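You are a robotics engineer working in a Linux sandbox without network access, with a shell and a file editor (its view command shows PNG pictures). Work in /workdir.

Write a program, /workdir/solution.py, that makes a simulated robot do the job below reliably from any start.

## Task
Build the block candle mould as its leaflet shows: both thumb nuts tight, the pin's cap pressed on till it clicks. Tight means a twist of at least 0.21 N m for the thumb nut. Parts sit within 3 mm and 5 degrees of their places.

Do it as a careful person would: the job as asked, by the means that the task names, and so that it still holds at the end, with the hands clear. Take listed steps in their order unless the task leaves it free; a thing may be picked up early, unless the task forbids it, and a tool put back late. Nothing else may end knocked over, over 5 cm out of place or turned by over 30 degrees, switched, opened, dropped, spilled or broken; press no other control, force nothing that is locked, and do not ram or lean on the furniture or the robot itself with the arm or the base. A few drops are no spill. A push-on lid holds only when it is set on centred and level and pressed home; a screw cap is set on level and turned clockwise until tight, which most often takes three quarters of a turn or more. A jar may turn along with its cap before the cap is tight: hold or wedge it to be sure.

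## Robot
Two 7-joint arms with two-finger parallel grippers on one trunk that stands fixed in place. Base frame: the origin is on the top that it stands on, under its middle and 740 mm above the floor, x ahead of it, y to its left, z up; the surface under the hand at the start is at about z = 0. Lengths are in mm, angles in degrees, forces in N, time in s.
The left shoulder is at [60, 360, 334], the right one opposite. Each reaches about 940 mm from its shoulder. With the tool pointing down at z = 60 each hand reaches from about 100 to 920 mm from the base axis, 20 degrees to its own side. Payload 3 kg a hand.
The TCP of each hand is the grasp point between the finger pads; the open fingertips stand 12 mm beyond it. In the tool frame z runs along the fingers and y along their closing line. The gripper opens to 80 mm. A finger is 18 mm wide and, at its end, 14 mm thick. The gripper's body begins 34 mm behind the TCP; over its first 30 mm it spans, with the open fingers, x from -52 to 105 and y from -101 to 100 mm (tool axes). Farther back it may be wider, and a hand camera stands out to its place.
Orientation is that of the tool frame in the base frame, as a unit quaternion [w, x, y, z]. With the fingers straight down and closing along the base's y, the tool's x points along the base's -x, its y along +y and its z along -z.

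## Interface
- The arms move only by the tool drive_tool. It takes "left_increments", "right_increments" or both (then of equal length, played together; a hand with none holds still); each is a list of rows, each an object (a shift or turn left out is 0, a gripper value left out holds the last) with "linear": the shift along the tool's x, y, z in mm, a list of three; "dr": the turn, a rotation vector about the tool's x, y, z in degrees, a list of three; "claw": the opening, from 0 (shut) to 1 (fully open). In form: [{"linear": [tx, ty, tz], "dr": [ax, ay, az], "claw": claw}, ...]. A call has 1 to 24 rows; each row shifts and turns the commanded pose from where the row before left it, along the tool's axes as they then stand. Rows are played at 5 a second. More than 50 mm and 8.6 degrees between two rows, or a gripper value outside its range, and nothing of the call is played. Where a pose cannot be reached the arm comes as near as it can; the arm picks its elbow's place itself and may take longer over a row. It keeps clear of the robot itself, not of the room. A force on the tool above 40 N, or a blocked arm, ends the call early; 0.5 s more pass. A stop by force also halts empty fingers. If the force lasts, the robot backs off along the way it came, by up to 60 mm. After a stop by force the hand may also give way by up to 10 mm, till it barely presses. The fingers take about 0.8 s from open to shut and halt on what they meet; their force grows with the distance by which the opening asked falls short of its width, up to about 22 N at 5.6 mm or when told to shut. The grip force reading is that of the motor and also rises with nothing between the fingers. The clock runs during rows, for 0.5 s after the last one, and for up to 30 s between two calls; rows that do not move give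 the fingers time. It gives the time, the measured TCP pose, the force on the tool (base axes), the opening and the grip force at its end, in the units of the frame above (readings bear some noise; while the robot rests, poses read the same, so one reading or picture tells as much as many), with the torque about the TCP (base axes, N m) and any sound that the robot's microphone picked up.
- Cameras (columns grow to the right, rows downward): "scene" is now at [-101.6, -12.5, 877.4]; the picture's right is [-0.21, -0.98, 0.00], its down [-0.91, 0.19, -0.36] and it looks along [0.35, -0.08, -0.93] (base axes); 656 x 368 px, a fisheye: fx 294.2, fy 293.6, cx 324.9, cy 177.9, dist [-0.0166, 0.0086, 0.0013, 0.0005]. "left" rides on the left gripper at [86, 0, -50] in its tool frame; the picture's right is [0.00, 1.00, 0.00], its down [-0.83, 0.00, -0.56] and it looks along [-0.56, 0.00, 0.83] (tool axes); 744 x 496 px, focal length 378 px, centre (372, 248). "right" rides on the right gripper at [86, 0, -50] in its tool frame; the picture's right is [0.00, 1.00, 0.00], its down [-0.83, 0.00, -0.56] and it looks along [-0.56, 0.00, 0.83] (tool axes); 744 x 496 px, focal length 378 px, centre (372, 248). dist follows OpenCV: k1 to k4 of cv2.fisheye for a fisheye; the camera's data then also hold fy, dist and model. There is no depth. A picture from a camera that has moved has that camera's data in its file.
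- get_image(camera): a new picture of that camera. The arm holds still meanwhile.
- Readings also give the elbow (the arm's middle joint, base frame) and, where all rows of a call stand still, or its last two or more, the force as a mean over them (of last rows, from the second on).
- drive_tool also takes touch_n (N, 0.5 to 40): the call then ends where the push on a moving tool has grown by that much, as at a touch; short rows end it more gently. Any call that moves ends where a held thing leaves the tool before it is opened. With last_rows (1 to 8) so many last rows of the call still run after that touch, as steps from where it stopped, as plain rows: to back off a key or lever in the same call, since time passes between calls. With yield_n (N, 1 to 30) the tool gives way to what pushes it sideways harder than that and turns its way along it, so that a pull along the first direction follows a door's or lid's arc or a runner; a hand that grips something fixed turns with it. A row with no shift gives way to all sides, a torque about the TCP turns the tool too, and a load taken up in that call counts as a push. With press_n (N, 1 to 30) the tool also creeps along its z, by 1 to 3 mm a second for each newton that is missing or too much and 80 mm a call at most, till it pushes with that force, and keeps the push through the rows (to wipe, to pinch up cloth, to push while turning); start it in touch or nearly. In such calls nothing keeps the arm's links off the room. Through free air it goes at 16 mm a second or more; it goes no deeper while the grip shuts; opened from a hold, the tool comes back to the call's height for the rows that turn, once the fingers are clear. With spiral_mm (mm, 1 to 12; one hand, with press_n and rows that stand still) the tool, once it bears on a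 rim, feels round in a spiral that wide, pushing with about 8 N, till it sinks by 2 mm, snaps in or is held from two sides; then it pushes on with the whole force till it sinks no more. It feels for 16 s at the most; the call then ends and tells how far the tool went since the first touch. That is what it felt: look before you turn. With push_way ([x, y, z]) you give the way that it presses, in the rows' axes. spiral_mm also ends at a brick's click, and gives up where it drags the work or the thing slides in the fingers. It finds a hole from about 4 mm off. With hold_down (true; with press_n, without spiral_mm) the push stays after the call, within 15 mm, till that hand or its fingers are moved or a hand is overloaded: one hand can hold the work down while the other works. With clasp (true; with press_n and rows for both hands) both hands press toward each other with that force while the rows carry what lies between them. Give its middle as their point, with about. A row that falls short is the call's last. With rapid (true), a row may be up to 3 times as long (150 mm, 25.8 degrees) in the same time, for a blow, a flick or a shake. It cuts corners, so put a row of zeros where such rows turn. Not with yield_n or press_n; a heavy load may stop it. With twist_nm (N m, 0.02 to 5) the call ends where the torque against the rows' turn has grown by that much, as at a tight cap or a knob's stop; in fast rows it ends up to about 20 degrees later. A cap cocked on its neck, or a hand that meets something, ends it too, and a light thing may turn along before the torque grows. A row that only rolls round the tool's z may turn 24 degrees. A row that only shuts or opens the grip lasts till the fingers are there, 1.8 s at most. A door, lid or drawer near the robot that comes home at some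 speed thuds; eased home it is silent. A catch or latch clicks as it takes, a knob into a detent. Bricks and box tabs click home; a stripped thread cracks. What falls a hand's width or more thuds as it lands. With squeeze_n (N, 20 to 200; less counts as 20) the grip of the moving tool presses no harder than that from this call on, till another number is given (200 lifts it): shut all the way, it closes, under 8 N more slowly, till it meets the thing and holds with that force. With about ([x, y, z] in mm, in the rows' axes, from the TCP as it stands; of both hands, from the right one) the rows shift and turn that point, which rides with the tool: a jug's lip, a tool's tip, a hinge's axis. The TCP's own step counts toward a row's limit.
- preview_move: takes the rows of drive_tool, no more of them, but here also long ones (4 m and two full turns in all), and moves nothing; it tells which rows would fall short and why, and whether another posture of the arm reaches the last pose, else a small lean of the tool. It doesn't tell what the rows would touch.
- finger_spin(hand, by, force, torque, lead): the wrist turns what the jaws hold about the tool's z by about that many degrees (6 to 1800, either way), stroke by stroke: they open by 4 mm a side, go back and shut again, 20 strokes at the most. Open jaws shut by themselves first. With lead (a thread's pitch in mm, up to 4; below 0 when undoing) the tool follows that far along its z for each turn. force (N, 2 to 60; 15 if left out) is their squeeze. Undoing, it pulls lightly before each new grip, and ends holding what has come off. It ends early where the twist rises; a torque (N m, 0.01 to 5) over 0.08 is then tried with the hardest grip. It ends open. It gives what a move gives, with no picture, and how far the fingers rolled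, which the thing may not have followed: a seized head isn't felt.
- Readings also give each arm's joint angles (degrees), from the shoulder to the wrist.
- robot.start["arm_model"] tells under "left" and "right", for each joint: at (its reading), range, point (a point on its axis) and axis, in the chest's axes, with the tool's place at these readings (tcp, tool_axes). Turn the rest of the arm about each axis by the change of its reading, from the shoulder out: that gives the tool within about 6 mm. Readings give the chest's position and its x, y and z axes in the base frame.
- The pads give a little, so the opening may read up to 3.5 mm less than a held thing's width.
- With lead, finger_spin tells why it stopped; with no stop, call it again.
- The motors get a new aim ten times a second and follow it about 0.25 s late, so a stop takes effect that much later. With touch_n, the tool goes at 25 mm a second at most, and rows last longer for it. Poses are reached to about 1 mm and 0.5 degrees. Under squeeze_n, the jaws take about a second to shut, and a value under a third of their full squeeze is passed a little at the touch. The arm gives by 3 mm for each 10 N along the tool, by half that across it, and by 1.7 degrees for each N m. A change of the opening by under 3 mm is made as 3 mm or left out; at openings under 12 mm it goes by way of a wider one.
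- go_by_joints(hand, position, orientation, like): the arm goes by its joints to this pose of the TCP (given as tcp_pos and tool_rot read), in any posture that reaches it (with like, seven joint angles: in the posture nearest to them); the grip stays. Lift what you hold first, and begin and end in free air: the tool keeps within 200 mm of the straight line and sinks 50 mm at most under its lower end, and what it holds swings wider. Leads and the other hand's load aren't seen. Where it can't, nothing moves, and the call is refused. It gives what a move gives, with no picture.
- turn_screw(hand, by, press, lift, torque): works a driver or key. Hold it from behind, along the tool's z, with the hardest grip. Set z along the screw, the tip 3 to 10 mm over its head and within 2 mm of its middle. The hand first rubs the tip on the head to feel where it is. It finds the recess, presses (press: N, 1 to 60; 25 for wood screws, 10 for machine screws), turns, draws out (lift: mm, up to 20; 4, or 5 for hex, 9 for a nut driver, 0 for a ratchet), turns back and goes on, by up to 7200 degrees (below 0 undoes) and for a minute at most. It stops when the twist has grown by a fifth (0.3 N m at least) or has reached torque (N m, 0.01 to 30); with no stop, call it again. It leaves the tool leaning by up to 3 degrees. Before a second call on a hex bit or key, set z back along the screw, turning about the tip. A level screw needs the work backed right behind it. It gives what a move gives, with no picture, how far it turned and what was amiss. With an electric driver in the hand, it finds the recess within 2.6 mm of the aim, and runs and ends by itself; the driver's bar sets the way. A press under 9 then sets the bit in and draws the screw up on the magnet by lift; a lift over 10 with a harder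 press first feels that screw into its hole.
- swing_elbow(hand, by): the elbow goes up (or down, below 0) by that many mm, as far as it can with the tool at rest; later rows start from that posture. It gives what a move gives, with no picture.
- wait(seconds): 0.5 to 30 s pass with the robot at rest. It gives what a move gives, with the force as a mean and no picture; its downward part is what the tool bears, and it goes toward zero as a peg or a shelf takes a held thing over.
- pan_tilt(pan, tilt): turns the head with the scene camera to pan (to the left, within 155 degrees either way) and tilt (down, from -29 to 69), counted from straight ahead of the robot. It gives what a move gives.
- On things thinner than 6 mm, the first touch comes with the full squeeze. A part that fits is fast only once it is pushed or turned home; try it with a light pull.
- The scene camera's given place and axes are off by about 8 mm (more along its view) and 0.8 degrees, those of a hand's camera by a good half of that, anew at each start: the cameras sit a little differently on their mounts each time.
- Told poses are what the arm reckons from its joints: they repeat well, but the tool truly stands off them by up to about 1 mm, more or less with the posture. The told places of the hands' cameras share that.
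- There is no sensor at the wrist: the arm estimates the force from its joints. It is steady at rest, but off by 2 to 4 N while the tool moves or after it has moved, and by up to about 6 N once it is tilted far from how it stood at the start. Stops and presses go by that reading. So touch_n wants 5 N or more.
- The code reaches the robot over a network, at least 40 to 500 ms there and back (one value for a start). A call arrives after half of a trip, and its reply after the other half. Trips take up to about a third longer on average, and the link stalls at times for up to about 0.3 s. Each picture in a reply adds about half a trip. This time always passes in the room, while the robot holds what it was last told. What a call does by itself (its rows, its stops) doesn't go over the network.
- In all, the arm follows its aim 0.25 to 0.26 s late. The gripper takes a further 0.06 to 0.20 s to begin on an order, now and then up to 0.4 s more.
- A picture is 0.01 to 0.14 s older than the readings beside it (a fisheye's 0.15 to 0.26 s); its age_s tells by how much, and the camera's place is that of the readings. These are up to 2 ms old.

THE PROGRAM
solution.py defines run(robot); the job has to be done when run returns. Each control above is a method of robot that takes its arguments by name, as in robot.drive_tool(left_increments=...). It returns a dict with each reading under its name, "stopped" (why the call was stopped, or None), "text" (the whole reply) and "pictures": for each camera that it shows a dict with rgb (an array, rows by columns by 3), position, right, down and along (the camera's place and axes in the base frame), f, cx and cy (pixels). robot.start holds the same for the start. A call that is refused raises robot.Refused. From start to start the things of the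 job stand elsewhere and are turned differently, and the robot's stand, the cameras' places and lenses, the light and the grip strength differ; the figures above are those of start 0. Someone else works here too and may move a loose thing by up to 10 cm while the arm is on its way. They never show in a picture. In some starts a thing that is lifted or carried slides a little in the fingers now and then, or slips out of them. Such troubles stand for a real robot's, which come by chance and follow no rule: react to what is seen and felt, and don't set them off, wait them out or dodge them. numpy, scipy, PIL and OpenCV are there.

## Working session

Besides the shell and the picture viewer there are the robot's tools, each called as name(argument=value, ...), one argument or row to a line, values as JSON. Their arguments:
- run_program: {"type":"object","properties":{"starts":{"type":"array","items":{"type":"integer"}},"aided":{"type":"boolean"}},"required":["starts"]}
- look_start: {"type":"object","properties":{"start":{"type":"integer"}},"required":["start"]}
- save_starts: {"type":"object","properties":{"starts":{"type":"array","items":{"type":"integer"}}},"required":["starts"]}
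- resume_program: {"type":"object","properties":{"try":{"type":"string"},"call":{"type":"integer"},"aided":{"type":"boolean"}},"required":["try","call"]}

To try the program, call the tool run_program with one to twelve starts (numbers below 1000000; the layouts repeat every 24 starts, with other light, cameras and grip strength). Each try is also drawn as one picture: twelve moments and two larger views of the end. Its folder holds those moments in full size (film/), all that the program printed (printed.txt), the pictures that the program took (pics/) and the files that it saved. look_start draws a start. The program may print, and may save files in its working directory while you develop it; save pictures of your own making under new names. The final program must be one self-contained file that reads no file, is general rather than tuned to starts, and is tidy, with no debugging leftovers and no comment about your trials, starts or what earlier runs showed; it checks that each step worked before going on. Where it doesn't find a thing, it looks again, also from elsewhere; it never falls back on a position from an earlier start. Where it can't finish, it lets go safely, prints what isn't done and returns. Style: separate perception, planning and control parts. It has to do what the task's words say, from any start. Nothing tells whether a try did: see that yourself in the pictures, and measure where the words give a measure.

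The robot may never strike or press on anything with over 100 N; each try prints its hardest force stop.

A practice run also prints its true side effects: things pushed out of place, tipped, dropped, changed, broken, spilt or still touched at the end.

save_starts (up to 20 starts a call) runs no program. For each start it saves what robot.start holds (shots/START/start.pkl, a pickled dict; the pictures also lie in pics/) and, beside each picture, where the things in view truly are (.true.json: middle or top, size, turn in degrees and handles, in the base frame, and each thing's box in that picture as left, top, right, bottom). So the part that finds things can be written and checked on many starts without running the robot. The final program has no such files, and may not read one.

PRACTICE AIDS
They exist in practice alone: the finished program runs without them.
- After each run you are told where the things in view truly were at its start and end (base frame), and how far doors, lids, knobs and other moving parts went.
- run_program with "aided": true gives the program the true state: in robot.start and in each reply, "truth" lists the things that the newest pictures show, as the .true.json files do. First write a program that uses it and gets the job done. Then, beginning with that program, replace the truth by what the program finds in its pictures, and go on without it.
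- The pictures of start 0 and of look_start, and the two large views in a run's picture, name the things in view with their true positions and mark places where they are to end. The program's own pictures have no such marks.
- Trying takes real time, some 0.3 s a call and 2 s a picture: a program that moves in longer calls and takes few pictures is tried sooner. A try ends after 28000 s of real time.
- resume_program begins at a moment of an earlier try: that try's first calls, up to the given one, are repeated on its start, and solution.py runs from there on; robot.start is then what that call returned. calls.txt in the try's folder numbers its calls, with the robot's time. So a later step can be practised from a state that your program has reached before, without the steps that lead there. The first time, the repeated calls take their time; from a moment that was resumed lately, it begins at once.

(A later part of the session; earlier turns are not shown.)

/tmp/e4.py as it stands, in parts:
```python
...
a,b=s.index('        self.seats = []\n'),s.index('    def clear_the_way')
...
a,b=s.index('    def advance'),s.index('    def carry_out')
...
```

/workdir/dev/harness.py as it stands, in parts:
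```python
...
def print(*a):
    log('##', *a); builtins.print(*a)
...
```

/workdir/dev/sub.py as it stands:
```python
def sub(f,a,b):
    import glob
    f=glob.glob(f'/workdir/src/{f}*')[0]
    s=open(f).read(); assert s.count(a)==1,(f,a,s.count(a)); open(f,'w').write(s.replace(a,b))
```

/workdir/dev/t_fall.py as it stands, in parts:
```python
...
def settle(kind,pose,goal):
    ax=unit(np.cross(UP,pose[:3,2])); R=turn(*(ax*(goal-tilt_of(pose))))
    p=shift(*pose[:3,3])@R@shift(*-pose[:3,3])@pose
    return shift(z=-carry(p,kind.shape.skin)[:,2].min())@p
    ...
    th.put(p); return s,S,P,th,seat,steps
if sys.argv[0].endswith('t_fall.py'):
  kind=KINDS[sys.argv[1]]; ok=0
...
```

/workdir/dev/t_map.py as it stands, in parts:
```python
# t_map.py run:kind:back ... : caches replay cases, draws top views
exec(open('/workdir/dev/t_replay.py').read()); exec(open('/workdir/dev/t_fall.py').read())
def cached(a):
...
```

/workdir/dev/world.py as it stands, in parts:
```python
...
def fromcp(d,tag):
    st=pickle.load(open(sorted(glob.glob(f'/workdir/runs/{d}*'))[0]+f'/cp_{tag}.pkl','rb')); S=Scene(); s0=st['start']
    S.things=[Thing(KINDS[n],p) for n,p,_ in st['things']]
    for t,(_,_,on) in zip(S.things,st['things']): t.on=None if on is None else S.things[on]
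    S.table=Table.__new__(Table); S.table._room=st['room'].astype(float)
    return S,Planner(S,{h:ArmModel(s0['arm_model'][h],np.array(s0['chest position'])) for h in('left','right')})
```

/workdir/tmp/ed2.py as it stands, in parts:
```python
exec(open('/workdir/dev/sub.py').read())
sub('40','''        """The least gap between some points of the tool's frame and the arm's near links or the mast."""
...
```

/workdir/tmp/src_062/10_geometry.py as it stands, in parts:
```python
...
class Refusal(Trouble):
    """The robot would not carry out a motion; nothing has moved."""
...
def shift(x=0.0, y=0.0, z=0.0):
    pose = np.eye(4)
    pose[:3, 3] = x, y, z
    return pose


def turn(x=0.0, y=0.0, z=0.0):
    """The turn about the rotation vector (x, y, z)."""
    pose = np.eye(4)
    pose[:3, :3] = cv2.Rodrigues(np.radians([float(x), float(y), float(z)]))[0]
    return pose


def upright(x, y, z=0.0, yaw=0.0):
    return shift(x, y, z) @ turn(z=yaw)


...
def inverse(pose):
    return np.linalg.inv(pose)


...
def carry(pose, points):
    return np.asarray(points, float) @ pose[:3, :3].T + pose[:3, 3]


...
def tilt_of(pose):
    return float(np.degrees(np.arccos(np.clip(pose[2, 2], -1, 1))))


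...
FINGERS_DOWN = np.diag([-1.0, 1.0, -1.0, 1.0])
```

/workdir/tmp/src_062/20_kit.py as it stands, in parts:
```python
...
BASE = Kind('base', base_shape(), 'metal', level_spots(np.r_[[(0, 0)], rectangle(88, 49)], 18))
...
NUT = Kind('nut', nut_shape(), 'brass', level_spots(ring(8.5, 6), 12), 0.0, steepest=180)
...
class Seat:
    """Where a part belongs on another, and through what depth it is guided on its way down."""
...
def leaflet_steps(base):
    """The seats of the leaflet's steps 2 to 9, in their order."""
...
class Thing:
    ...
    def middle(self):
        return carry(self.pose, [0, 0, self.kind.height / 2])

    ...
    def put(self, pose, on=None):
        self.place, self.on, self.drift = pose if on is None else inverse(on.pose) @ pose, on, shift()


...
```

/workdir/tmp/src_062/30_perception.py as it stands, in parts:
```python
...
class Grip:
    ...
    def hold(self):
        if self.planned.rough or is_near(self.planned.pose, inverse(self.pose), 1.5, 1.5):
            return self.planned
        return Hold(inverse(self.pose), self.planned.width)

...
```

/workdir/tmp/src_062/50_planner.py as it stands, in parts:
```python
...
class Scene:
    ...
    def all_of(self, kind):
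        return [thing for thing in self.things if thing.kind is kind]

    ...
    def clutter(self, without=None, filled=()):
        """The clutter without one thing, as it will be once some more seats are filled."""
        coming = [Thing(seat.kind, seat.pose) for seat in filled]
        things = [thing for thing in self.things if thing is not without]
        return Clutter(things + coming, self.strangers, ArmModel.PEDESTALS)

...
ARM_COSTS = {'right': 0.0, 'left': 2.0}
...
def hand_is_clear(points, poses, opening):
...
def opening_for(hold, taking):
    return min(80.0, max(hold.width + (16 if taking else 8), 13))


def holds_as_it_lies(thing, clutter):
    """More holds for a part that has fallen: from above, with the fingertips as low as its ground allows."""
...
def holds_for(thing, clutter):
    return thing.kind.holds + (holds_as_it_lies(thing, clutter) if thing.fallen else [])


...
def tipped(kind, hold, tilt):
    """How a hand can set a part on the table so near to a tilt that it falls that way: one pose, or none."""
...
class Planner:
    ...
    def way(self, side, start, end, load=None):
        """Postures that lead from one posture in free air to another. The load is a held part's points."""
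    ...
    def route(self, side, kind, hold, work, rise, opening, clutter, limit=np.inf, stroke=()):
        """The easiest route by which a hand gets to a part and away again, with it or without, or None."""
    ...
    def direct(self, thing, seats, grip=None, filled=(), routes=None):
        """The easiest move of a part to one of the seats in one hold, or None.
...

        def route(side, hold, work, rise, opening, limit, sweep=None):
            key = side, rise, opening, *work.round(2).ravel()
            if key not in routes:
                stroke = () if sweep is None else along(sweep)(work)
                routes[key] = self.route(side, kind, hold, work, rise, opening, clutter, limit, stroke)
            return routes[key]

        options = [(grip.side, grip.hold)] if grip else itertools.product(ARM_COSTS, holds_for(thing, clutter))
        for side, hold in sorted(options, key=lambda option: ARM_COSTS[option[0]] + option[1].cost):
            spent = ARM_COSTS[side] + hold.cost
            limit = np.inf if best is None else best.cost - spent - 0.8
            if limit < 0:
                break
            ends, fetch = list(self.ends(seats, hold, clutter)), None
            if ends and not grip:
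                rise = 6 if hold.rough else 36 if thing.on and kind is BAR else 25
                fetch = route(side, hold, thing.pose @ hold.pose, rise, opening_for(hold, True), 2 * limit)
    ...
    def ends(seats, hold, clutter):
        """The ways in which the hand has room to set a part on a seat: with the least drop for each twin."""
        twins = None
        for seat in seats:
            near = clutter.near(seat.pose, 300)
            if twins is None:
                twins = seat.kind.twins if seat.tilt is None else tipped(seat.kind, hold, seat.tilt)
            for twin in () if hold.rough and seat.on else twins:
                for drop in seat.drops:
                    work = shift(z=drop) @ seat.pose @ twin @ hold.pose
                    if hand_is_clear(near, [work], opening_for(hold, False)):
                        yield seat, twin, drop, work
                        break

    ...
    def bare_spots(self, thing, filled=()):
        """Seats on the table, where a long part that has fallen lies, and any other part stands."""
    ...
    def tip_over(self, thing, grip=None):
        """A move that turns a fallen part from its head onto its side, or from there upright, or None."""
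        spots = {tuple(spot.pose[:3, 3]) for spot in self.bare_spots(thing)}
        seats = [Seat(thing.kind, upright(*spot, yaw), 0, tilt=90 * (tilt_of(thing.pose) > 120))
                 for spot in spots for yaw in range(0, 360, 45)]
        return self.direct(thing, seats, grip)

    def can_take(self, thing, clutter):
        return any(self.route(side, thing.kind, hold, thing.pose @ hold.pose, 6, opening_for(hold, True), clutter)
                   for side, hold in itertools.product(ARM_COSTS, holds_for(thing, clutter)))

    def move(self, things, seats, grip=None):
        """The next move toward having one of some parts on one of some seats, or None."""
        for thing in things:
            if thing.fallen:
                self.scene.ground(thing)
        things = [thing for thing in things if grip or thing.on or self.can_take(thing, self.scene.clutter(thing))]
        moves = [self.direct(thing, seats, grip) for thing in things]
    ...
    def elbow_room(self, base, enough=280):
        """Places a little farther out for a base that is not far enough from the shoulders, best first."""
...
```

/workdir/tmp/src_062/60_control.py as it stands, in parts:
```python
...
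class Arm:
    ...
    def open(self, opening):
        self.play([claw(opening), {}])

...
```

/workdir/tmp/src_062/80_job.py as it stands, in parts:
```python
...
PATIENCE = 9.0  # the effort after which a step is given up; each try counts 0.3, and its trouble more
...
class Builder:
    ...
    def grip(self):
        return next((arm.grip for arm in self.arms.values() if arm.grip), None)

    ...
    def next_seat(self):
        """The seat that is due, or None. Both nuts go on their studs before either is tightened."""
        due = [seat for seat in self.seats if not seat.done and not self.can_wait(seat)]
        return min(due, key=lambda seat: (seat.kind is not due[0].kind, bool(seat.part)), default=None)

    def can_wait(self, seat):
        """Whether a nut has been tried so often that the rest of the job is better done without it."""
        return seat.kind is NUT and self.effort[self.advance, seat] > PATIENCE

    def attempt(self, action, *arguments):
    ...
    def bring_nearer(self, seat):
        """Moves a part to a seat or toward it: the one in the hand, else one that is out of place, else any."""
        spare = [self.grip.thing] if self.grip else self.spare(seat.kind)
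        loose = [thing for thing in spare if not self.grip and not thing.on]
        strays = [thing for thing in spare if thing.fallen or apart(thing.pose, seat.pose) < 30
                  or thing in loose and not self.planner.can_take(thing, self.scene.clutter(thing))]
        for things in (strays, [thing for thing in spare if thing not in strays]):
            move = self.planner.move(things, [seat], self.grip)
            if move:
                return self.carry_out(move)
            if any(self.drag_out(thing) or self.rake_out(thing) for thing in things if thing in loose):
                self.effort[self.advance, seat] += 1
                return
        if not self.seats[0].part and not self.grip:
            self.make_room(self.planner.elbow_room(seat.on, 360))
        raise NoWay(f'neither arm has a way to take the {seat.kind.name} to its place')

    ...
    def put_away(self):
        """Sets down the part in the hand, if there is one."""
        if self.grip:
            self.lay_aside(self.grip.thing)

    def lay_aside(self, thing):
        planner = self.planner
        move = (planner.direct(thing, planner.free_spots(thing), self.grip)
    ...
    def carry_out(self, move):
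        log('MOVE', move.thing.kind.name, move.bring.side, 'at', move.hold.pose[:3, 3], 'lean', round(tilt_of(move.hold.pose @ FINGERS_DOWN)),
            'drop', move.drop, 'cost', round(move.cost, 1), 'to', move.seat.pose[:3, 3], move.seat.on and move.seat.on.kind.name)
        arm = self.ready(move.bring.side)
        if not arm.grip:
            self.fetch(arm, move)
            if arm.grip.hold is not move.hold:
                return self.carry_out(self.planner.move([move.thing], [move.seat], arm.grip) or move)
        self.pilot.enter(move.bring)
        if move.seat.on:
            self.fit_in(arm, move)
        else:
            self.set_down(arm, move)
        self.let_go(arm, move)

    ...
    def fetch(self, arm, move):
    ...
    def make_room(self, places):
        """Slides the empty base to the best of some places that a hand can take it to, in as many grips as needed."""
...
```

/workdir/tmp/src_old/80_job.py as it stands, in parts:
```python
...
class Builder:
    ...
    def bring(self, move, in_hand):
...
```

```bash
cd /workdir && cat > tmp/e.py <<'EOF'
exec(open('/workdir/dev/sub.py').read())
sub('50','''        """A move that turns a fallen part from its head onto its side, or from there upright, or None."""
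        spots = {tuple(spot.pose[:3, 3]) for spot in self.bare_spots(thing)}
        seats = [Seat(thing.kind, upright(*spot, yaw), 0, tilt=90 * (tilt_of(thing.pose) > 120))
                 for spot in spots for yaw in range(0, 360, 45)]
        return self.direct(thing, seats, grip)
''','''        """A move that turns a fallen part from its head onto its side, or from there upright, or None.

        A part that can't be stood up in the grip that a hand has on it goes back on its side.
        """
        spots = {tuple(spot.pose[:3, 3]) for spot in self.bare_spots(thing)}
        for tilt in [90] if tilt_of(thing.pose) > 120 else [0, 90] if grip and thing.overturned else [0]:
            seats = [Seat(thing.kind, upright(*spot, yaw), 0, tilt=tilt) for spot in spots for yaw in range(0, 360, 45)]
            if move := self.direct(thing, seats, grip):
                return move
        return None

    def can_carry(self, move):
        """Whether the arm has a way with the part from the one route's gate to the other's."""
        load = carry(inverse(move.hold.pose), move.thing.kind.shape.skin[::5])
        return self.way(move.bring.side, move.fetch.posture, move.bring.posture, load) is not None
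''')
sub('80','''        if not arm.grip:
            self.fetch(arm, move)
            if arm.grip.hold''','''        if not arm.grip:
            if not self.planner.can_carry(move):
                self.planner.refused.append(move.bring)
                raise Refusal(f'the {arm.side} arm would have no free way with the {move.thing.kind.name}')
            self.fetch(arm, move)
            if arm.grip.hold''')
sub('80','''        """The seat that is due, or None. Both nuts go on their studs before either is tightened."""
        due = [seat for seat in self.seats if not seat.done and not self.can_wait(seat)]
        return min(due, key=lambda seat: (seat.kind is not due[0].kind, bool(seat.part)), default=None)
''','''        """The seat that is due, or None.

        Both nuts go on their studs before either is tightened, and a seat that gives trouble lets its like go first.
        """
        due = [seat for seat in self.seats if not seat.done and not self.can_wait(seat)]
        return min((seat for seat in due if seat.kind is due[0].kind), default=None,
                   key=lambda seat: (bool(seat.part), self.effort[self.advance, seat] > PATIENCE / 2))
''')
sub('80','''        if not self.seats[0].part and not self.grip:
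            self.make_room(self.planner.elbow_room(seat.on, 360))
''','''        if self.grip:
            self.put_away()
        elif not self.seats[0].part:
            self.make_room(self.planner.elbow_room(seat.on, 360))
''')
EOF
python3 tmp/e.py && cat > dev/t_127.py <<'EOF'
exec(open('/workdir/dev/t_fall.py').read().split("if sys.argv[0]")[0])
S,P=fromcp('062_start127','11'); base=S.all_of(BASE)[0]; steps=leaflet_steps(base); seat=steps[12]
th=[t for t in S.all_of(NUT)]; print([t.middle.round() for t in th])
th=min(th,key=lambda t:abs(t.pose[1,3]+380)); 
class G: pass
for yaw in map(int,sys.argv[1:]):
    P.refused=[]
    p=turn(z=yaw)@turn(x=90)@shift(z=-NUT.height/2); th.put(shift(380,20,-carry(p,NUT.shape.skin)[:,2].min())@p)
    for k in range(14):
        t=time.time(); m=P.move([th],[seat])
        if not m: print('NONE'); break
        ok=P.can_carry(m); print(yaw,k,m.bring.side,round(tilt_of(m.hold.pose@FINGERS_DOWN)),round(m.cost,1),m.seat.on and m.seat.on.kind.name,m.seat.tilt,ok,round(time.time()-t),flush=True)
        if not ok:
            P.refused.append(m.bring)
            if k==0:
                g=G(); g.side,g.hold=m.bring.side,m.hold; t=time.time(); mm=P.tip_over(th,g); print('   held tip',mm and (mm.seat.tilt,round(mm.cost,1)),round(time.time()-t))
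            continue
        if m.seat is seat: break
        pose=m.seat.pose@m.twin
        th.put(settle(NUT,pose,m.seat.tilt) if m.seat.tilt else upright(*pose[:2,3],0,20))
EOF
(OMP_NUM_THREADS=1 timeout 280 python3 dev/t_127.py 0 90 > tmp/a.txt 2>&1 & OMP_NUM_THREADS=1 timeout 280 python3 dev/t_127.py 45 200 > tmp/b.txt 2>&1; wait); cat tmp/a.txt tmp/b.txt
```

```text
[array([ 213., -414.,    7.]), array([ 235., -362.,    7.])]
0 0 right 78 0.9 base None True 4
90 0 right 70 0.3 base None True 3
[array([ 213., -414.,    7.]), array([ 235., -362.,    7.])]
45 0 right 90 6.1 base None False 12
   held tip (90, np.float64(0.1)) 3
45 1 right 90 7.7 base None False 12
45 2 right 90 9.3 base None False 14
45 3 right 90 10.8 base None False 11
```

```bash
cd /workdir && cat > dev/t_127b.py <<'EOF'
exec(open('/workdir/dev/t_fall.py').read().split("if sys.argv[0]")[0])
S,P=fromcp('062_start127','11'); base=S.all_of(BASE)[0]; steps=leaflet_steps(base); seat=steps[12]
th=min(S.all_of(NUT),key=lambda t:abs(t.pose[1,3]+380)); yaw=45
p=turn(z=yaw)@turn(x=90)@shift(z=-NUT.height/2); th.put(shift(380,20,-carry(p,NUT.shape.skin)[:,2].min())@p)
t=time.time(); m=P.tip_over(th); print(m and (m.bring.side,round(m.cost,1),m.seat.tilt,round(tilt_of(m.twin))),time.time()-t)
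EOF
OMP_NUM_THREADS=1 timeout 100 python3 dev/t_127b.py; cat tmp/b.txt; uptime
```

```text
[array([ 213., -414.,    7.]), array([ 235., -362.,    7.])]
45 0 right 90 6.1 base None False 12
   held tip (90, np.float64(0.1)) 3
45 1 right 90 7.7 base None False 12
45 2 right 90 9.3 base None False 14
45 3 right 90 10.8 base None False 11
 08:42:50 up 1 day,  8:19,  0 users,  load average: 1.15, 0.86, 0.85
```

```bash
cd /workdir && cat > dev/t_127b.py <<'EOF'
exec(open('/workdir/dev/t_fall.py').read().split("if sys.argv[0]")[0])
S,P=fromcp('062_start127','11'); base=S.all_of(BASE)[0]; steps=leaflet_steps(base); seat=steps[12]
th=min(S.all_of(NUT),key=lambda t:abs(t.pose[1,3]+380)); yaw=45
p=turn(z=yaw)@turn(x=90)@shift(z=-NUT.height/2); th.put(shift(380,20,-carry(p,NUT.shape.skin)[:,2].min())@p)
cl=S.clutter(th); H=holds_for(th,cl); print(len(H))
for h in sorted(H,key=lambda h:h.cost):
    tw=tipped(NUT,h,0)
    if tw:
        r=P.route('right',NUT,h,th.pose@h.pose,25,opening_for(h,True),cl)
        print(round(h.cost,1),h.rough,round(tilt_of(th.pose@h.pose@FINGERS_DOWN)),round(tilt_of(tw[0])),'bring lean',round(tilt_of(tw[0]@h.pose@FINGERS_DOWN)),r and round(r.cost,1))
import cProfile,signal
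def h(*a): raise KeyboardInterrupt
signal.signal(signal.SIGALRM,h); signal.alarm(30)
_r=P.route; N=[0,0]
def rr(*a,**k):
    t=time.time(); r=_r(*a,**k); N[0]+=1
    if N[0]<60: print('route',a[0],a[2].rough,round(a[2].cost,1),a[3][:3,3].round(),r and round(r.cost,1),round(time.time()-t,2))
    return r
P.route=rr
try: m=P.tip_over(th)
except KeyboardInterrupt: print(N)
EOF
OMP_NUM_THREADS=1 timeout 100 python3 dev/t_127b.py
```

```text
478
0.0 False 90 0 bring lean 0 None
0.0 False 90 0 bring lean 0 None
0.0 False 90 0 bring lean 0 None
0.0 False 90 0 bring lean 0 None
0.0 False 90 0 bring lean 0 None
0.0 False 90 0 bring lean 0 None
0.0 False 90 0 bring lean 0 None
0.0 False 90 0 bring lean 0 None
0.0 False 90 0 bring lean 0 None
0.0 False 90 0 bring lean 0 None
0.0 False 90 0 bring lean 0 None
0.0 False 90 0 bring lean 0 None
0.0 False 90 0 bring lean 0 None
0.0 False 90 0 bring lean 0 None
0.0 False 90 0 bring lean 0 None
0.0 False 90 0 bring lean 0 None
1.0 False 90 0 bring lean 12 None
1.0 False 90 0 bring lean 12 None
1.0 False 85 0 bring lean 12 None
1.0 False 95 0 bring lean 12 None
1.0 False 82 0 bring lean 12 None
1.0 False 98 0 bring lean 12 None
1.0 False 79 0 bring lean 12 None
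1.0 False 101 0 bring lean 12 None
1.0 False 78 0 bring lean 12 None
1.0 False 102 0 bring lean 12 None
1.0 False 79 0 bring lean 12 None
1.0 False 101 0 bring lean 12 None
1.0 False 82 0 bring lean 12 None
1.0 False 98 0 bring lean 12 None
1.0 False 85 0 bring lean 12 None
1.0 False 95 0 bring lean 12 None
1.0 False 90 0 bring lean 12 None
1.0 False 90 0 bring lean 12 None
1.0 False 95 0 bring lean 12 None
1.0 False 85 0 bring lean 12 None
1.0 False 98 0 bring lean 12 None
1.0 False 82 0 bring lean 12 None
1.0 False 101 0 bring lean 12 None
1.0 False 79 0 bring lean 12 None
1.0 False 102 0 bring lean 12 None
1.0 False 78 0 bring lean 12 None
1.0 False 101 0 bring lean 12 None
1.0 False 79 0 bring lean 12 None
1.0 False 98 0 bring lean 12 None
1.0 False 82 0 bring lean 12 None
1.0 False 95 0 bring lean 12 None
1.0 False 85 0 bring lean 12 None
2.1 False 90 1 bring lean 24 None
2.1 False 90 1 bring lean 26 None
2.1 False 81 1 bring lean 26 None
2.1 False 99 1 bring lean 26 None
2.1 False 73 1 bring lean 24 None
2.1 False 107 1 bring lean 26 None
2.1 False 67 1 bring lean 26 None
2.1 False 113 1 bring lean 26 None
2.1 False 65 1 bring lean 24 None
2.1 False 115 1 bring lean 26 None
2.1 False 67 1 bring lean 26 None
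2.1 False 113 1 bring lean 26 None
2.1 False 73 1 bring lean 24 None
2.1 False 107 1 bring lean 26 None
2.1 False 81 1 bring lean 26 None
2.1 False 99 1 bring lean 26 None
2.1 False 90 1 bring lean 24 None
2.1 False 90 1 bring lean 26 None
2.1 False 99 1 bring lean 24 None
2.1 False 81 1 bring lean 26 None
2.1 False 107 1 bring lean 26 None
2.1 False 73 1 bring lean 26 None
2.1 False 113 1 bring lean 24 None
2.1 False 67 1 bring lean 26 None
2.1 False 115 1 bring lean 24 None
2.1 False 65 1 bring lean 26 None
2.1 False 113 1 bring lean 26 None
2.1 False 67 1 bring lean 26 None
2.1 False 107 1 bring lean 26 None
2.1 False 73 1 bring lean 26 None
2.1 False 99 1 bring lean 24 None
2.1 False 81 1 bring lean 26 None
3.2 False 90 0 bring lean 38 None
3.2 False 90 10 bring lean 28 None
3.2 False 76 0 bring lean 38 None
3.2 False 104 10 bring lean 28 None
3.2 False 64 0 bring lean 38 None
3.2 False 116 10 bring lean 28 None
3.2 False 55 0 bring lean 38 None
3.2 False 125 10 bring lean 28 None
3.2 False 52 0 bring lean 38 None
3.2 False 128 10 bring lean 28 None
3.2 False 55 0 bring lean 38 None
3.2 False 125 10 bring lean 28 None
3.2 False 64 0 bring lean 38 None
3.2 False 116 10 bring lean 28 None
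3.2 False 76 0 bring lean 38 None
3.2 False 104 10 bring lean 28 None
3.2 False 90 0 bring lean 38 None
3.2 False 90 10 bring lean 28 None
3.2 False 104 0 bring lean 38 None
3.2 False 76 10 bring lean 28 None
3.2 False 116 0 bring lean 38 None
3.2 False 64 10 bring lean 28 None
3.2 False 125 0 bring lean 38 None
3.2 False 55 10 bring lean 28 None
3.2 False 128 0 bring lean 38 None
3.2 False 52 10 bring lean 28 None
3.2 False 125 0 bring lean 38 None
3.2 False 55 10 bring lean 28 None
3.2 False 116 0 bring lean 38 None
3.2 False 64 10 bring lean 28 None
3.2 False 104 0 bring lean 38 None
3.2 False 76 10 bring lean 28 None
4.2 False 90 0 bring lean 50 None
4.2 False 73 0 bring lean 50 None
4.2 False 57 0 bring lean 50 None
4.2 False 45 0 bring lean 50 None
4.2 False 40 0 bring lean 50 None
4.2 False 45 0 bring lean 50 None
4.2 False 57 0 bring lean 50 None
4.2 False 73 0 bring lean 50 None
4.2 False 90 0 bring lean 50 None
4.2 False 107 0 bring lean 50 None
4.2 False 123 0 bring lean 50 None
4.2 False 135 0 bring lean 50 None
4.2 False 140 0 bring lean 50 None
4.2 False 135 0 bring lean 50 None
4.2 False 123 0 bring lean 50 None
4.2 False 107 0 bring lean 50 None
5.2 True 90 0 bring lean 12 None
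5.2 True 92 0 bring lean 12 None
5.2 True 95 0 bring lean 12 None
5.2 True 97 0 bring lean 12 None
5.2 True 98 0 bring lean 12 None
5.2 True 100 0 bring lean 12 None
5.2 True 101 0 bring lean 12 None
5.2 True 102 0 bring lean 12 None
5.2 True 102 0 bring lean 12 None
5.2 True 102 0 bring lean 12 None
5.2 True 101 0 bring lean 12 None
5.2 True 100 0 bring lean 12 None
5.2 True 98 0 bring lean 12 None
5.2 True 97 0 bring lean 12 None
5.2 True 95 0 bring lean 12 None
5.2 True 92 0 bring lean 12 None
5.2 True 90 0 bring lean 12 None
5.2 True 88 0 bring lean 12 None
5.2 True 85 0 bring lean 12 None
5.2 True 83 0 bring lean 12 None
5.2 True 82 0 bring lean 12 None
5.2 True 80 0 bring lean 12 None
5.2 True 79 0 bring lean 12 None
5.2 True 78 0 bring lean 12 None
5.2 True 78 0 bring lean 12 None
5.2 True 78 0 bring lean 12 None
5.2 True 79 0 bring lean 12 None
5.2 True 80 0 bring lean 12 None
5.2 True 82 0 bring lean 12 None
5.2 True 83 0 bring lean 12 None
5.2 True 85 0 bring lean 12 None
5.2 True 88 0 bring lean 12 None
5.2 True 90 0 bring lean 18 None
5.2 True 93 0 bring lean 18 None
5.2 True 97 0 bring lean 18 None
5.2 True 100 0 bring lean 18 None
5.2 True 103 0 bring lean 18 None
5.2 True 105 0 bring lean 18 None
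5.2 True 107 0 bring lean 18 None
5.2 True 108 0 bring lean 18 None
5.2 True 108 0 bring lean 18 None
5.2 True 108 0 bring lean 18 None
5.2 True 107 0 bring lean 18 None
5.2 True 105 0 bring lean 18 None
5.2 True 103 0 bring lean 18 None
5.2 True 100 0 bring lean 18 None
5.2 True 97 0 bring lean 18 None
5.2 True 93 0 bring lean 18 None
5.2 True 90 0 bring lean 18 None
5.2 True 87 0 bring lean 18 None
5.2 True 83 0 bring lean 18 None
5.2 True 80 0 bring lean 18 None
5.2 True 77 0 bring lean 18 None
5.2 True 75 0 bring lean 18 None
5.2 True 73 0 bring lean 18 None
5.2 True 72 0 bring lean 18 None
5.2 True 72 0 bring lean 18 None
5.2 True 72 0 bring lean 18 None
5.2 True 73 0 bring lean 18 None
5.2 True 75 0 bring lean 18 None
5.2 True 77 0 bring lean 18 None
5.2 True 80 0 bring lean 18 None
5.2 True 83 0 bring lean 18 None
5.2 True 87 0 bring lean 18 None
5.2 True 90 0 bring lean 24 None
5.2 True 95 0 bring lean 24 None
5.2 True 99 0 bring lean 24 None
5.2 True 103 0 bring lean 24 None
5.2 True 107 0 bring lean 24 None
5.2 True 110 0 bring lean 24 None
5.2 True 112 0 bring lean 24 None
5.2 True 114 0 bring lean 24 None
5.2 True 114 0 bring lean 24 None
5.2 True 114 0 bring lean 24 None
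5.2 True 112 0 bring lean 24 None
5.2 True 110 0 bring lean 24 None
5.2 True 107 0 bring lean 24 None
5.2 True 103 0 bring lean 24 None
5.2 True 99 0 bring lean 24 None
5.2 True 95 0 bring lean 24 None
5.2 True 90 0 bring lean 24 None
5.2 True 85 0 bring lean 24 None
5.2 True 81 0 bring lean 24 None
5.2 True 77 0 bring lean 24 None
5.2 True 73 0 bring lean 24 None
5.2 True 70 0 bring lean 24 None
5.2 True 68 0 bring lean 24 None
5.2 True 66 0 bring lean 24 None
5.2 True 66 0 bring lean 24 None
5.2 True 66 0 bring lean 24 None
5.2 True 68 0 bring lean 24 None
5.2 True 70 0 bring lean 24 None
5.2 True 73 0 bring lean 24 None
5.2 True 77 0 bring lean 24 None
5.2 True 81 0 bring lean 24 None
5.2 True 85 0 bring lean 24 None
5.2 True 90 0 bring lean 46 None
5.2 True 82 0 bring lean 46 None
5.2 True 74 0 bring lean 46 None
5.2 True 66 0 bring lean 46 None
5.2 True 59 0 bring lean 46 None
5.2 True 53 0 bring lean 46 None
5.2 True 48 0 bring lean 46 None
5.2 True 45 0 bring lean 46 None
5.2 True 44 0 bring lean 46 None
5.2 True 45 0 bring lean 46 None
5.2 True 48 0 bring lean 46 None
5.2 True 53 0 bring lean 46 None
5.2 True 59 0 bring lean 46 None
5.2 True 66 0 bring lean 46 None
5.2 True 74 0 bring lean 46 None
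5.2 True 82 0 bring lean 46 None
5.2 True 90 0 bring lean 46 None
5.2 True 98 0 bring lean 46 None
5.2 True 106 0 bring lean 46 None
5.2 True 114 0 bring lean 46 None
5.2 True 121 0 bring lean 46 None
5.2 True 127 0 bring lean 46 None
5.2 True 132 0 bring lean 46 None
5.2 True 135 0 bring lean 46 None
5.2 True 136 0 bring lean 46 None
5.2 True 135 0 bring lean 46 None
5.2 True 132 0 bring lean 46 None
5.2 True 127 0 bring lean 46 None
5.2 True 121 0 bring lean 46 None
5.2 True 114 0 bring lean 46 None
5.2 True 106 0 bring lean 46 None
5.2 True 98 0 bring lean 46 None
6.2 True 90 1 bring lean 50 None
6.2 True 81 1 bring lean 50 None
6.2 True 73 1 bring lean 52 None
6.2 True 64 1 bring lean 50 None
6.2 True 57 1 bring lean 52 None
6.2 True 50 1 bring lean 50 None
6.2 True 44 1 bring lean 52 None
6.2 True 40 1 bring lean 50 None
6.2 True 39 1 bring lean 50 None
6.2 True 40 1 bring lean 50 None
6.2 True 44 1 bring lean 50 None
6.2 True 50 1 bring lean 50 None
6.2 True 57 1 bring lean 52 None
6.2 True 64 1 bring lean 50 None
6.2 True 73 1 bring lean 52 None
6.2 True 81 1 bring lean 50 None
6.2 True 90 1 bring lean 50 None
6.2 True 99 1 bring lean 50 None
6.2 True 107 1 bring lean 50 None
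6.2 True 116 1 bring lean 50 None
6.2 True 123 1 bring lean 52 None
6.2 True 130 1 bring lean 50 None
6.2 True 136 1 bring lean 50 None
6.2 True 140 1 bring lean 50 None
6.2 True 141 1 bring lean 50 None
6.2 True 140 1 bring lean 50 None
6.2 True 136 1 bring lean 52 None
6.2 True 130 1 bring lean 52 None
6.2 True 123 1 bring lean 52 None
6.2 True 116 1 bring lean 50 None
6.2 True 107 1 bring lean 52 None
6.2 True 99 1 bring lean 50 None
6.5 True 90 0 bring lean 12 None
6.5 True 92 0 bring lean 12 None
6.5 True 95 0 bring lean 12 None
6.5 True 97 0 bring lean 12 None
6.5 True 98 0 bring lean 12 None
6.5 True 100 0 bring lean 12 None
6.5 True 101 0 bring lean 12 None
6.5 True 102 0 bring lean 12 None
6.5 True 102 0 bring lean 12 None
6.5 True 102 0 bring lean 12 None
6.5 True 101 0 bring lean 12 None
6.5 True 100 0 bring lean 12 None
6.5 True 98 0 bring lean 12 None
6.5 True 97 0 bring lean 12 None
6.5 True 95 0 bring lean 12 None
6.5 True 92 0 bring lean 12 None
6.5 True 90 0 bring lean 12 None
6.5 True 88 0 bring lean 12 None
6.5 True 85 0 bring lean 12 None
6.5 True 83 0 bring lean 12 None
6.5 True 82 0 bring lean 12 None
6.5 True 80 0 bring lean 12 None
6.5 True 79 0 bring lean 12 None
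6.5 True 78 0 bring lean 12 None
6.5 True 78 0 bring lean 12 None
6.5 True 78 0 bring lean 12 None
6.5 True 79 0 bring lean 12 None
6.5 True 80 0 bring lean 12 None
6.5 True 82 0 bring lean 12 None
6.5 True 83 0 bring lean 12 None
6.5 True 85 0 bring lean 12 None
6.5 True 88 0 bring lean 12 None
6.5 True 90 0 bring lean 18 None
6.5 True 93 0 bring lean 18 None
6.5 True 97 0 bring lean 18 None
6.5 True 100 0 bring lean 18 None
6.5 True 103 0 bring lean 18 None
6.5 True 105 0 bring lean 18 None
6.5 True 107 0 bring lean 18 None
6.5 True 108 0 bring lean 18 None
6.5 True 108 0 bring lean 18 None
6.5 True 108 0 bring lean 18 None
6.5 True 107 0 bring lean 18 None
6.5 True 105 0 bring lean 18 None
6.5 True 103 0 bring lean 18 None
6.5 True 100 0 bring lean 18 None
6.5 True 97 0 bring lean 18 None
6.5 True 93 0 bring lean 18 None
6.5 True 90 0 bring lean 18 None
6.5 True 87 0 bring lean 18 None
6.5 True 83 0 bring lean 18 None
6.5 True 80 0 bring lean 18 None
6.5 True 77 0 bring lean 18 None
6.5 True 75 0 bring lean 18 None
6.5 True 73 0 bring lean 18 None
6.5 True 72 0 bring lean 18 None
6.5 True 72 0 bring lean 18 None
6.5 True 72 0 bring lean 18 None
6.5 True 73 0 bring lean 18 None
6.5 True 75 0 bring lean 18 None
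6.5 True 77 0 bring lean 18 None
6.5 True 80 0 bring lean 18 None
6.5 True 83 0 bring lean 18 None
6.5 True 87 0 bring lean 18 None
6.5 True 90 0 bring lean 24 None
6.5 True 95 0 bring lean 24 None
6.5 True 99 0 bring lean 24 None
6.5 True 103 0 bring lean 24 None
6.5 True 107 0 bring lean 24 None
6.5 True 110 0 bring lean 24 None
6.5 True 112 0 bring lean 24 None
6.5 True 114 0 bring lean 24 None
6.5 True 114 0 bring lean 24 None
6.5 True 114 0 bring lean 24 None
6.5 True 112 0 bring lean 24 None
6.5 True 110 0 bring lean 24 None
6.5 True 107 0 bring lean 24 None
6.5 True 103 0 bring lean 24 None
6.5 True 99 0 bring lean 24 None
6.5 True 95 0 bring lean 24 None
6.5 True 90 0 bring lean 24 None
6.5 True 85 0 bring lean 24 None
6.5 True 81 0 bring lean 24 None
6.5 True 77 0 bring lean 24 None
6.5 True 73 0 bring lean 24 None
6.5 True 70 0 bring lean 24 None
6.5 True 68 0 bring lean 24 None
6.5 True 66 0 bring lean 24 None
6.5 True 66 0 bring lean 24 None
6.5 True 66 0 bring lean 24 None
6.5 True 68 0 bring lean 24 None
6.5 True 70 0 bring lean 24 None
6.5 True 73 0 bring lean 24 None
6.5 True 77 0 bring lean 24 None
6.5 True 81 0 bring lean 24 None
6.5 True 85 0 bring lean 24 None
6.5 True 90 0 bring lean 46 None
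6.5 True 82 0 bring lean 46 None
6.5 True 74 0 bring lean 46 None
6.5 True 66 0 bring lean 46 None
6.5 True 59 0 bring lean 46 None
6.5 True 53 0 bring lean 46 None
6.5 True 48 0 bring lean 46 None
6.5 True 45 0 bring lean 46 None
6.5 True 44 0 bring lean 46 None
6.5 True 45 0 bring lean 46 None
6.5 True 48 0 bring lean 46 None
6.5 True 53 0 bring lean 46 None
6.5 True 59 0 bring lean 46 None
6.5 True 66 0 bring lean 46 None
6.5 True 74 0 bring lean 46 None
6.5 True 82 0 bring lean 46 None
6.5 True 90 0 bring lean 46 None
6.5 True 98 0 bring lean 46 None
6.5 True 106 0 bring lean 46 None
6.5 True 114 0 bring lean 46 None
6.5 True 121 0 bring lean 46 None
6.5 True 127 0 bring lean 46 None
6.5 True 132 0 bring lean 46 None
6.5 True 135 0 bring lean 46 None
6.5 True 136 0 bring lean 46 None
6.5 True 135 0 bring lean 46 None
6.5 True 132 0 bring lean 46 None
6.5 True 127 0 bring lean 46 None
6.5 True 121 0 bring lean 46 None
6.5 True 114 0 bring lean 46 None
6.5 True 106 0 bring lean 46 None
6.5 True 98 0 bring lean 46 None
7.5 True 90 1 bring lean 50 None
7.5 True 81 1 bring lean 50 None
7.5 True 73 1 bring lean 52 None
7.5 True 64 1 bring lean 50 None
7.5 True 57 1 bring lean 52 None
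7.5 True 50 1 bring lean 50 None
7.5 True 44 1 bring lean 52 None
7.5 True 40 1 bring lean 50 None
7.5 True 39 1 bring lean 50 None
7.5 True 40 1 bring lean 50 None
7.5 True 44 1 bring lean 50 None
7.5 True 50 1 bring lean 50 None
7.5 True 57 1 bring lean 52 None
7.5 True 64 1 bring lean 50 None
7.5 True 73 1 bring lean 52 None
7.5 True 81 1 bring lean 50 None
7.5 True 90 1 bring lean 50 None
7.5 True 99 1 bring lean 50 None
7.5 True 107 1 bring lean 50 None
7.5 True 116 1 bring lean 50 None
7.5 True 123 1 bring lean 52 None
7.5 True 130 1 bring lean 50 None
7.5 True 136 1 bring lean 50 None
7.5 True 140 1 bring lean 50 None
7.5 True 141 1 bring lean 50 None
7.5 True 140 1 bring lean 50 None
7.5 True 136 1 bring lean 52 None
7.5 True 130 1 bring lean 52 None
7.5 True 123 1 bring lean 52 None
7.5 True 116 1 bring lean 50 None
7.5 True 107 1 bring lean 52 None
7.5 True 99 1 bring lean 50 None
route right False 0.0 [386.  14.  13.] None 0.0
route right False 0.0 [386.  14.  13.] None 0.0
route right False 0.0 [386.  14.  13.] None 0.0
route right False 0.0 [386.  14.  13.] None 0.0
route right False 0.0 [386.  14.  13.] None 0.0
route right False 0.0 [386.  14.  13.] None 0.0
route right False 0.0 [386.  14.  13.] None 0.0
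route right False 0.0 [386.  14.  13.] None 0.0
route right False 0.0 [386.  14.  13.] None 0.0
route right False 0.0 [386.  14.  13.] None 0.0
route right False 0.0 [386.  14.  13.] None 0.0
route right False 0.0 [386.  14.  13.] None 0.0
route right False 0.0 [386.  14.  13.] None 0.0
route right False 0.0 [386.  14.  13.] None 0.0
route right False 0.0 [386.  14.  13.] None 0.0
route right False 0.0 [386.  14.  13.] None 0.0
route right False 1.0 [387.  13.  13.] None 0.0
route right False 1.0 [387.  13.  13.] None 0.0
route right False 1.0 [387.  13.  13.] None 0.0
route right False 1.0 [387.  13.  13.] None 0.0
route right False 1.0 [387.  13.  13.] None 0.0
route right False 1.0 [387.  13.  13.] None 0.0
route right False 1.0 [387.  13.  13.] None 0.0
route right False 1.0 [387.  13.  13.] None 0.0
route right False 1.0 [387.  13.  13.] None 0.0
route right False 1.0 [387.  13.  13.] None 0.0
route right False 1.0 [387.  13.  13.] None 0.0
route right False 1.0 [387.  13.  13.] None 0.0
route right False 1.0 [387.  13.  13.] None 0.0
route right False 1.0 [387.  13.  13.] None 0.0
route right False 1.0 [387.  13.  13.] None 0.0
route right False 1.0 [387.  13.  13.] None 0.0
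route right False 1.0 [387.  13.  13.] None 0.0
route right False 1.0 [387.  13.  13.] None 0.0
route right False 1.0 [387.  13.  13.] None 0.0
route right False 1.0 [387.  13.  13.] None 0.0
route right False 1.0 [387.  13.  13.] None 0.0
route right False 1.0 [387.  13.  13.] None 0.0
route right False 1.0 [387.  13.  13.] None 0.0
route right False 1.0 [387.  13.  13.] None 0.0
route right False 1.0 [387.  13.  13.] None 0.0
route right False 1.0 [387.  13.  13.] None 0.0
route right False 1.0 [387.  13.  13.] None 0.0
route right False 1.0 [387.  13.  13.] None 0.0
route right False 1.0 [387.  13.  13.] None 0.0
route right False 1.0 [387.  13.  13.] None 0.0
route right False 1.0 [387.  13.  13.] None 0.0
route right False 1.0 [387.  13.  13.] None 0.0
route left False 0.0 [386.  14.  13.] None 0.0
route left False 0.0 [386.  14.  13.] None 0.0
route left False 0.0 [386.  14.  13.] None 0.0
route left False 0.0 [386.  14.  13.] None 0.0
route left False 0.0 [386.  14.  13.] None 0.0
route left False 0.0 [386.  14.  13.] None 0.0
route left False 0.0 [386.  14.  13.] None 0.0
route left False 0.0 [386.  14.  13.] None 0.0
route left False 0.0 [386.  14.  13.] None 0.0
route left False 0.0 [386.  14.  13.] None 0.0
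route left False 0.0 [386.  14.  13.] None 0.0
[97, 0]
```

```bash
cd /workdir && cat > tmp/e.py <<'EOF'
exec(open('/workdir/dev/sub.py').read())
sub('50','''        options = [(grip.side, grip.hold)] if grip else itertools.product(ARM_COSTS, holds_for(thing, clutter))
''','''        options = [(grip.side, grip.hold)] if grip else itertools.product(ARM_COSTS, holds_for(thing, clutter))
''')
sub('50','''    return thing.kind.holds + (holds_as_it_lies(thing, clutter) if thing.fallen else [])
''','''    """The holds in which a hand has room to take a part."""
    holds = thing.kind.holds + (holds_as_it_lies(thing, clutter) if thing.fallen else [])
    near = clutter.near(thing.pose, 300)
    return [hold for hold in holds if hand_is_clear(near, [thing.pose @ hold.pose], opening_for(hold, True))]
''')
sub('50','''            near = clutter.near(seat.pose, 300)
            if twins is None:
                twins = seat.kind.twins if seat.tilt is None else tipped(seat.kind, hold, seat.tilt)
            for twin in () if hold.rough and seat.on else twins:
''','''            if twins is None:
                twins = seat.kind.twins if seat.tilt is None else tipped(seat.kind, hold, seat.tilt)
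            if not twins or hold.rough and seat.on:
                continue
            near = clutter.near(seat.pose, 300)
            for twin in twins:
''')
EOF
python3 tmp/e.py; grep -n "twins" src/20_kit.py | head -5; grep -n "holds_for" src/*
(OMP_NUM_THREADS=1 timeout 240 python3 dev/t_127.py 45 > tmp/a.txt 2>&1 & OMP_NUM_THREADS=1 timeout 240 python3 dev/t_127.py 200 300 > tmp/b.txt 2>&1; wait); cat tmp/a.txt tmp/b.txt
```

```text
221:    def twins(self):
src/50_planner.py:152:def holds_for(thing, clutter):
src/50_planner.py:351:        options = [(grip.side, grip.hold)] if grip else itertools.product(ARM_COSTS, holds_for(thing, clutter))
src/50_planner.py:449:                   for side, hold in itertools.product(ARM_COSTS, holds_for(thing, clutter)))
[array([ 213., -414.,    7.]), array([ 235., -362.,    7.])]
45 0 right 90 6.1 base None False 10
   held tip (90, np.float64(0.1)) 4
45 1 right 90 7.7 base None False 10
45 2 right 90 9.3 base None False 11
45 3 right 90 10.8 base None False 10
45 4 right 90 12.2 base None False 11
45 5 right 90 13.8 base None True 10
[array([ 213., -414.,    7.]), array([ 235., -362.,    7.])]
200 0 right 70 0.3 base None True 3
300 0 right 78 1.0 base None True 4
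```

```bash
cd /workdir && sed -n 215,228p src/20_kit.py; (OMP_NUM_THREADS=1 timeout 200 python3 dev/t_plan.py 0 13 > tmp/a.txt 2>&1 & OMP_NUM_THREADS=1 timeout 200 python3 dev/t_plan.py 22 1 > tmp/b.txt 2>&1; wait); cat tmp/a.txt tmp/b.txt; python3 dev/final.py; awk 'length>120' solution.py | head; python3 -m pyflakes solution.py 2>/dev/null | head; wc -l solution.py; grep -n -E "log\(|checkpoint|# dev" solution.py | head
```

```text
    @property
    def flips(self):
        return [shift(), shift(z=self.height) @ turn(x=180)][:1 + self.reversible]

    @property
    def twins(self):
        """The turns that leave it looking the same."""
        return [flip @ turn(z=yaw) for flip in self.flips for yaw in np.arange(0, 360, self.period or 22.5)]


BASE = Kind('base', base_shape(), 'metal', level_spots(np.r_[[(0, 0)], rectangle(88, 49)], 18))
RACK = Kind('rack', rack_shape(), 'wood', period=360.0,
            spots=level_spots(np.r_[[(30, 0)], rectangle(45, 118, 20), rectangle(18, 40, 45)], 16))
 0 slide [42. 14.  0.] r-28(1) pa:r(7)>r30(3) pi:r12(3) po:l(3) po:l(2) po:r(1) po:r12(2) fl:ld17(3) fl:ld17(4) sm:ld17(3) sm:r12d17(2) fr:r(2) ba:l(2) nu:l(3)+l0(1) nu:r25(3)+r12(1) ca:r12(3)+l0(0) 95
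13 early cap:r-12(10) pa:r30(3) pi:r(2) po:l12(6) po:r(1) po:r(1) po:r12(2) fl:rd17(1) fl:r12d17(3) sm:r25d22(4) sm:rd17(3) fr:r(1) ba:l(2) nu:r25(2)+l0(1) nu:l(3)+r0(0) ca:r(2)+r0(2) 79
22 pa:r30(3) pi:r(1) po:r(1) po:r(1) po:r12(2) po:l(2) fl:rd17(2) fl:rd17(3) sm:rd17(1) sm:r12d17(3) fr:r(1) ba:r(2) nu:l(2)+l0(0) nu:l-12(4)+r0(0) ca:r(2)+r0(1) 63
 1 pa:r30(4) pi:r(1) po:l12(4) po:r(1) po:r(1) po:r(2) fl:r-12d17(2) fl:r25d22(3) sm:r25d22(4) sm:r38d17(5) fr:r(1) ba:r(1) nu:r25(2)+l0(1) nu:r(1)+r0(0) ca:r12(2)+r0(1) 52
2775 lines
2774 solution.py
985:            tint = np.log(cv2.blur(view.rgb, (3, 3))[cells] + 1) @ [[-0.5, 0.5], [1, 0], [-0.5, -0.5]]
```

```bash
cd /workdir && cp solution.py tmp/solution_063.py && rm -rf tmp/src_063 && cp -r src tmp/src_063
```

```text
(no output)
```

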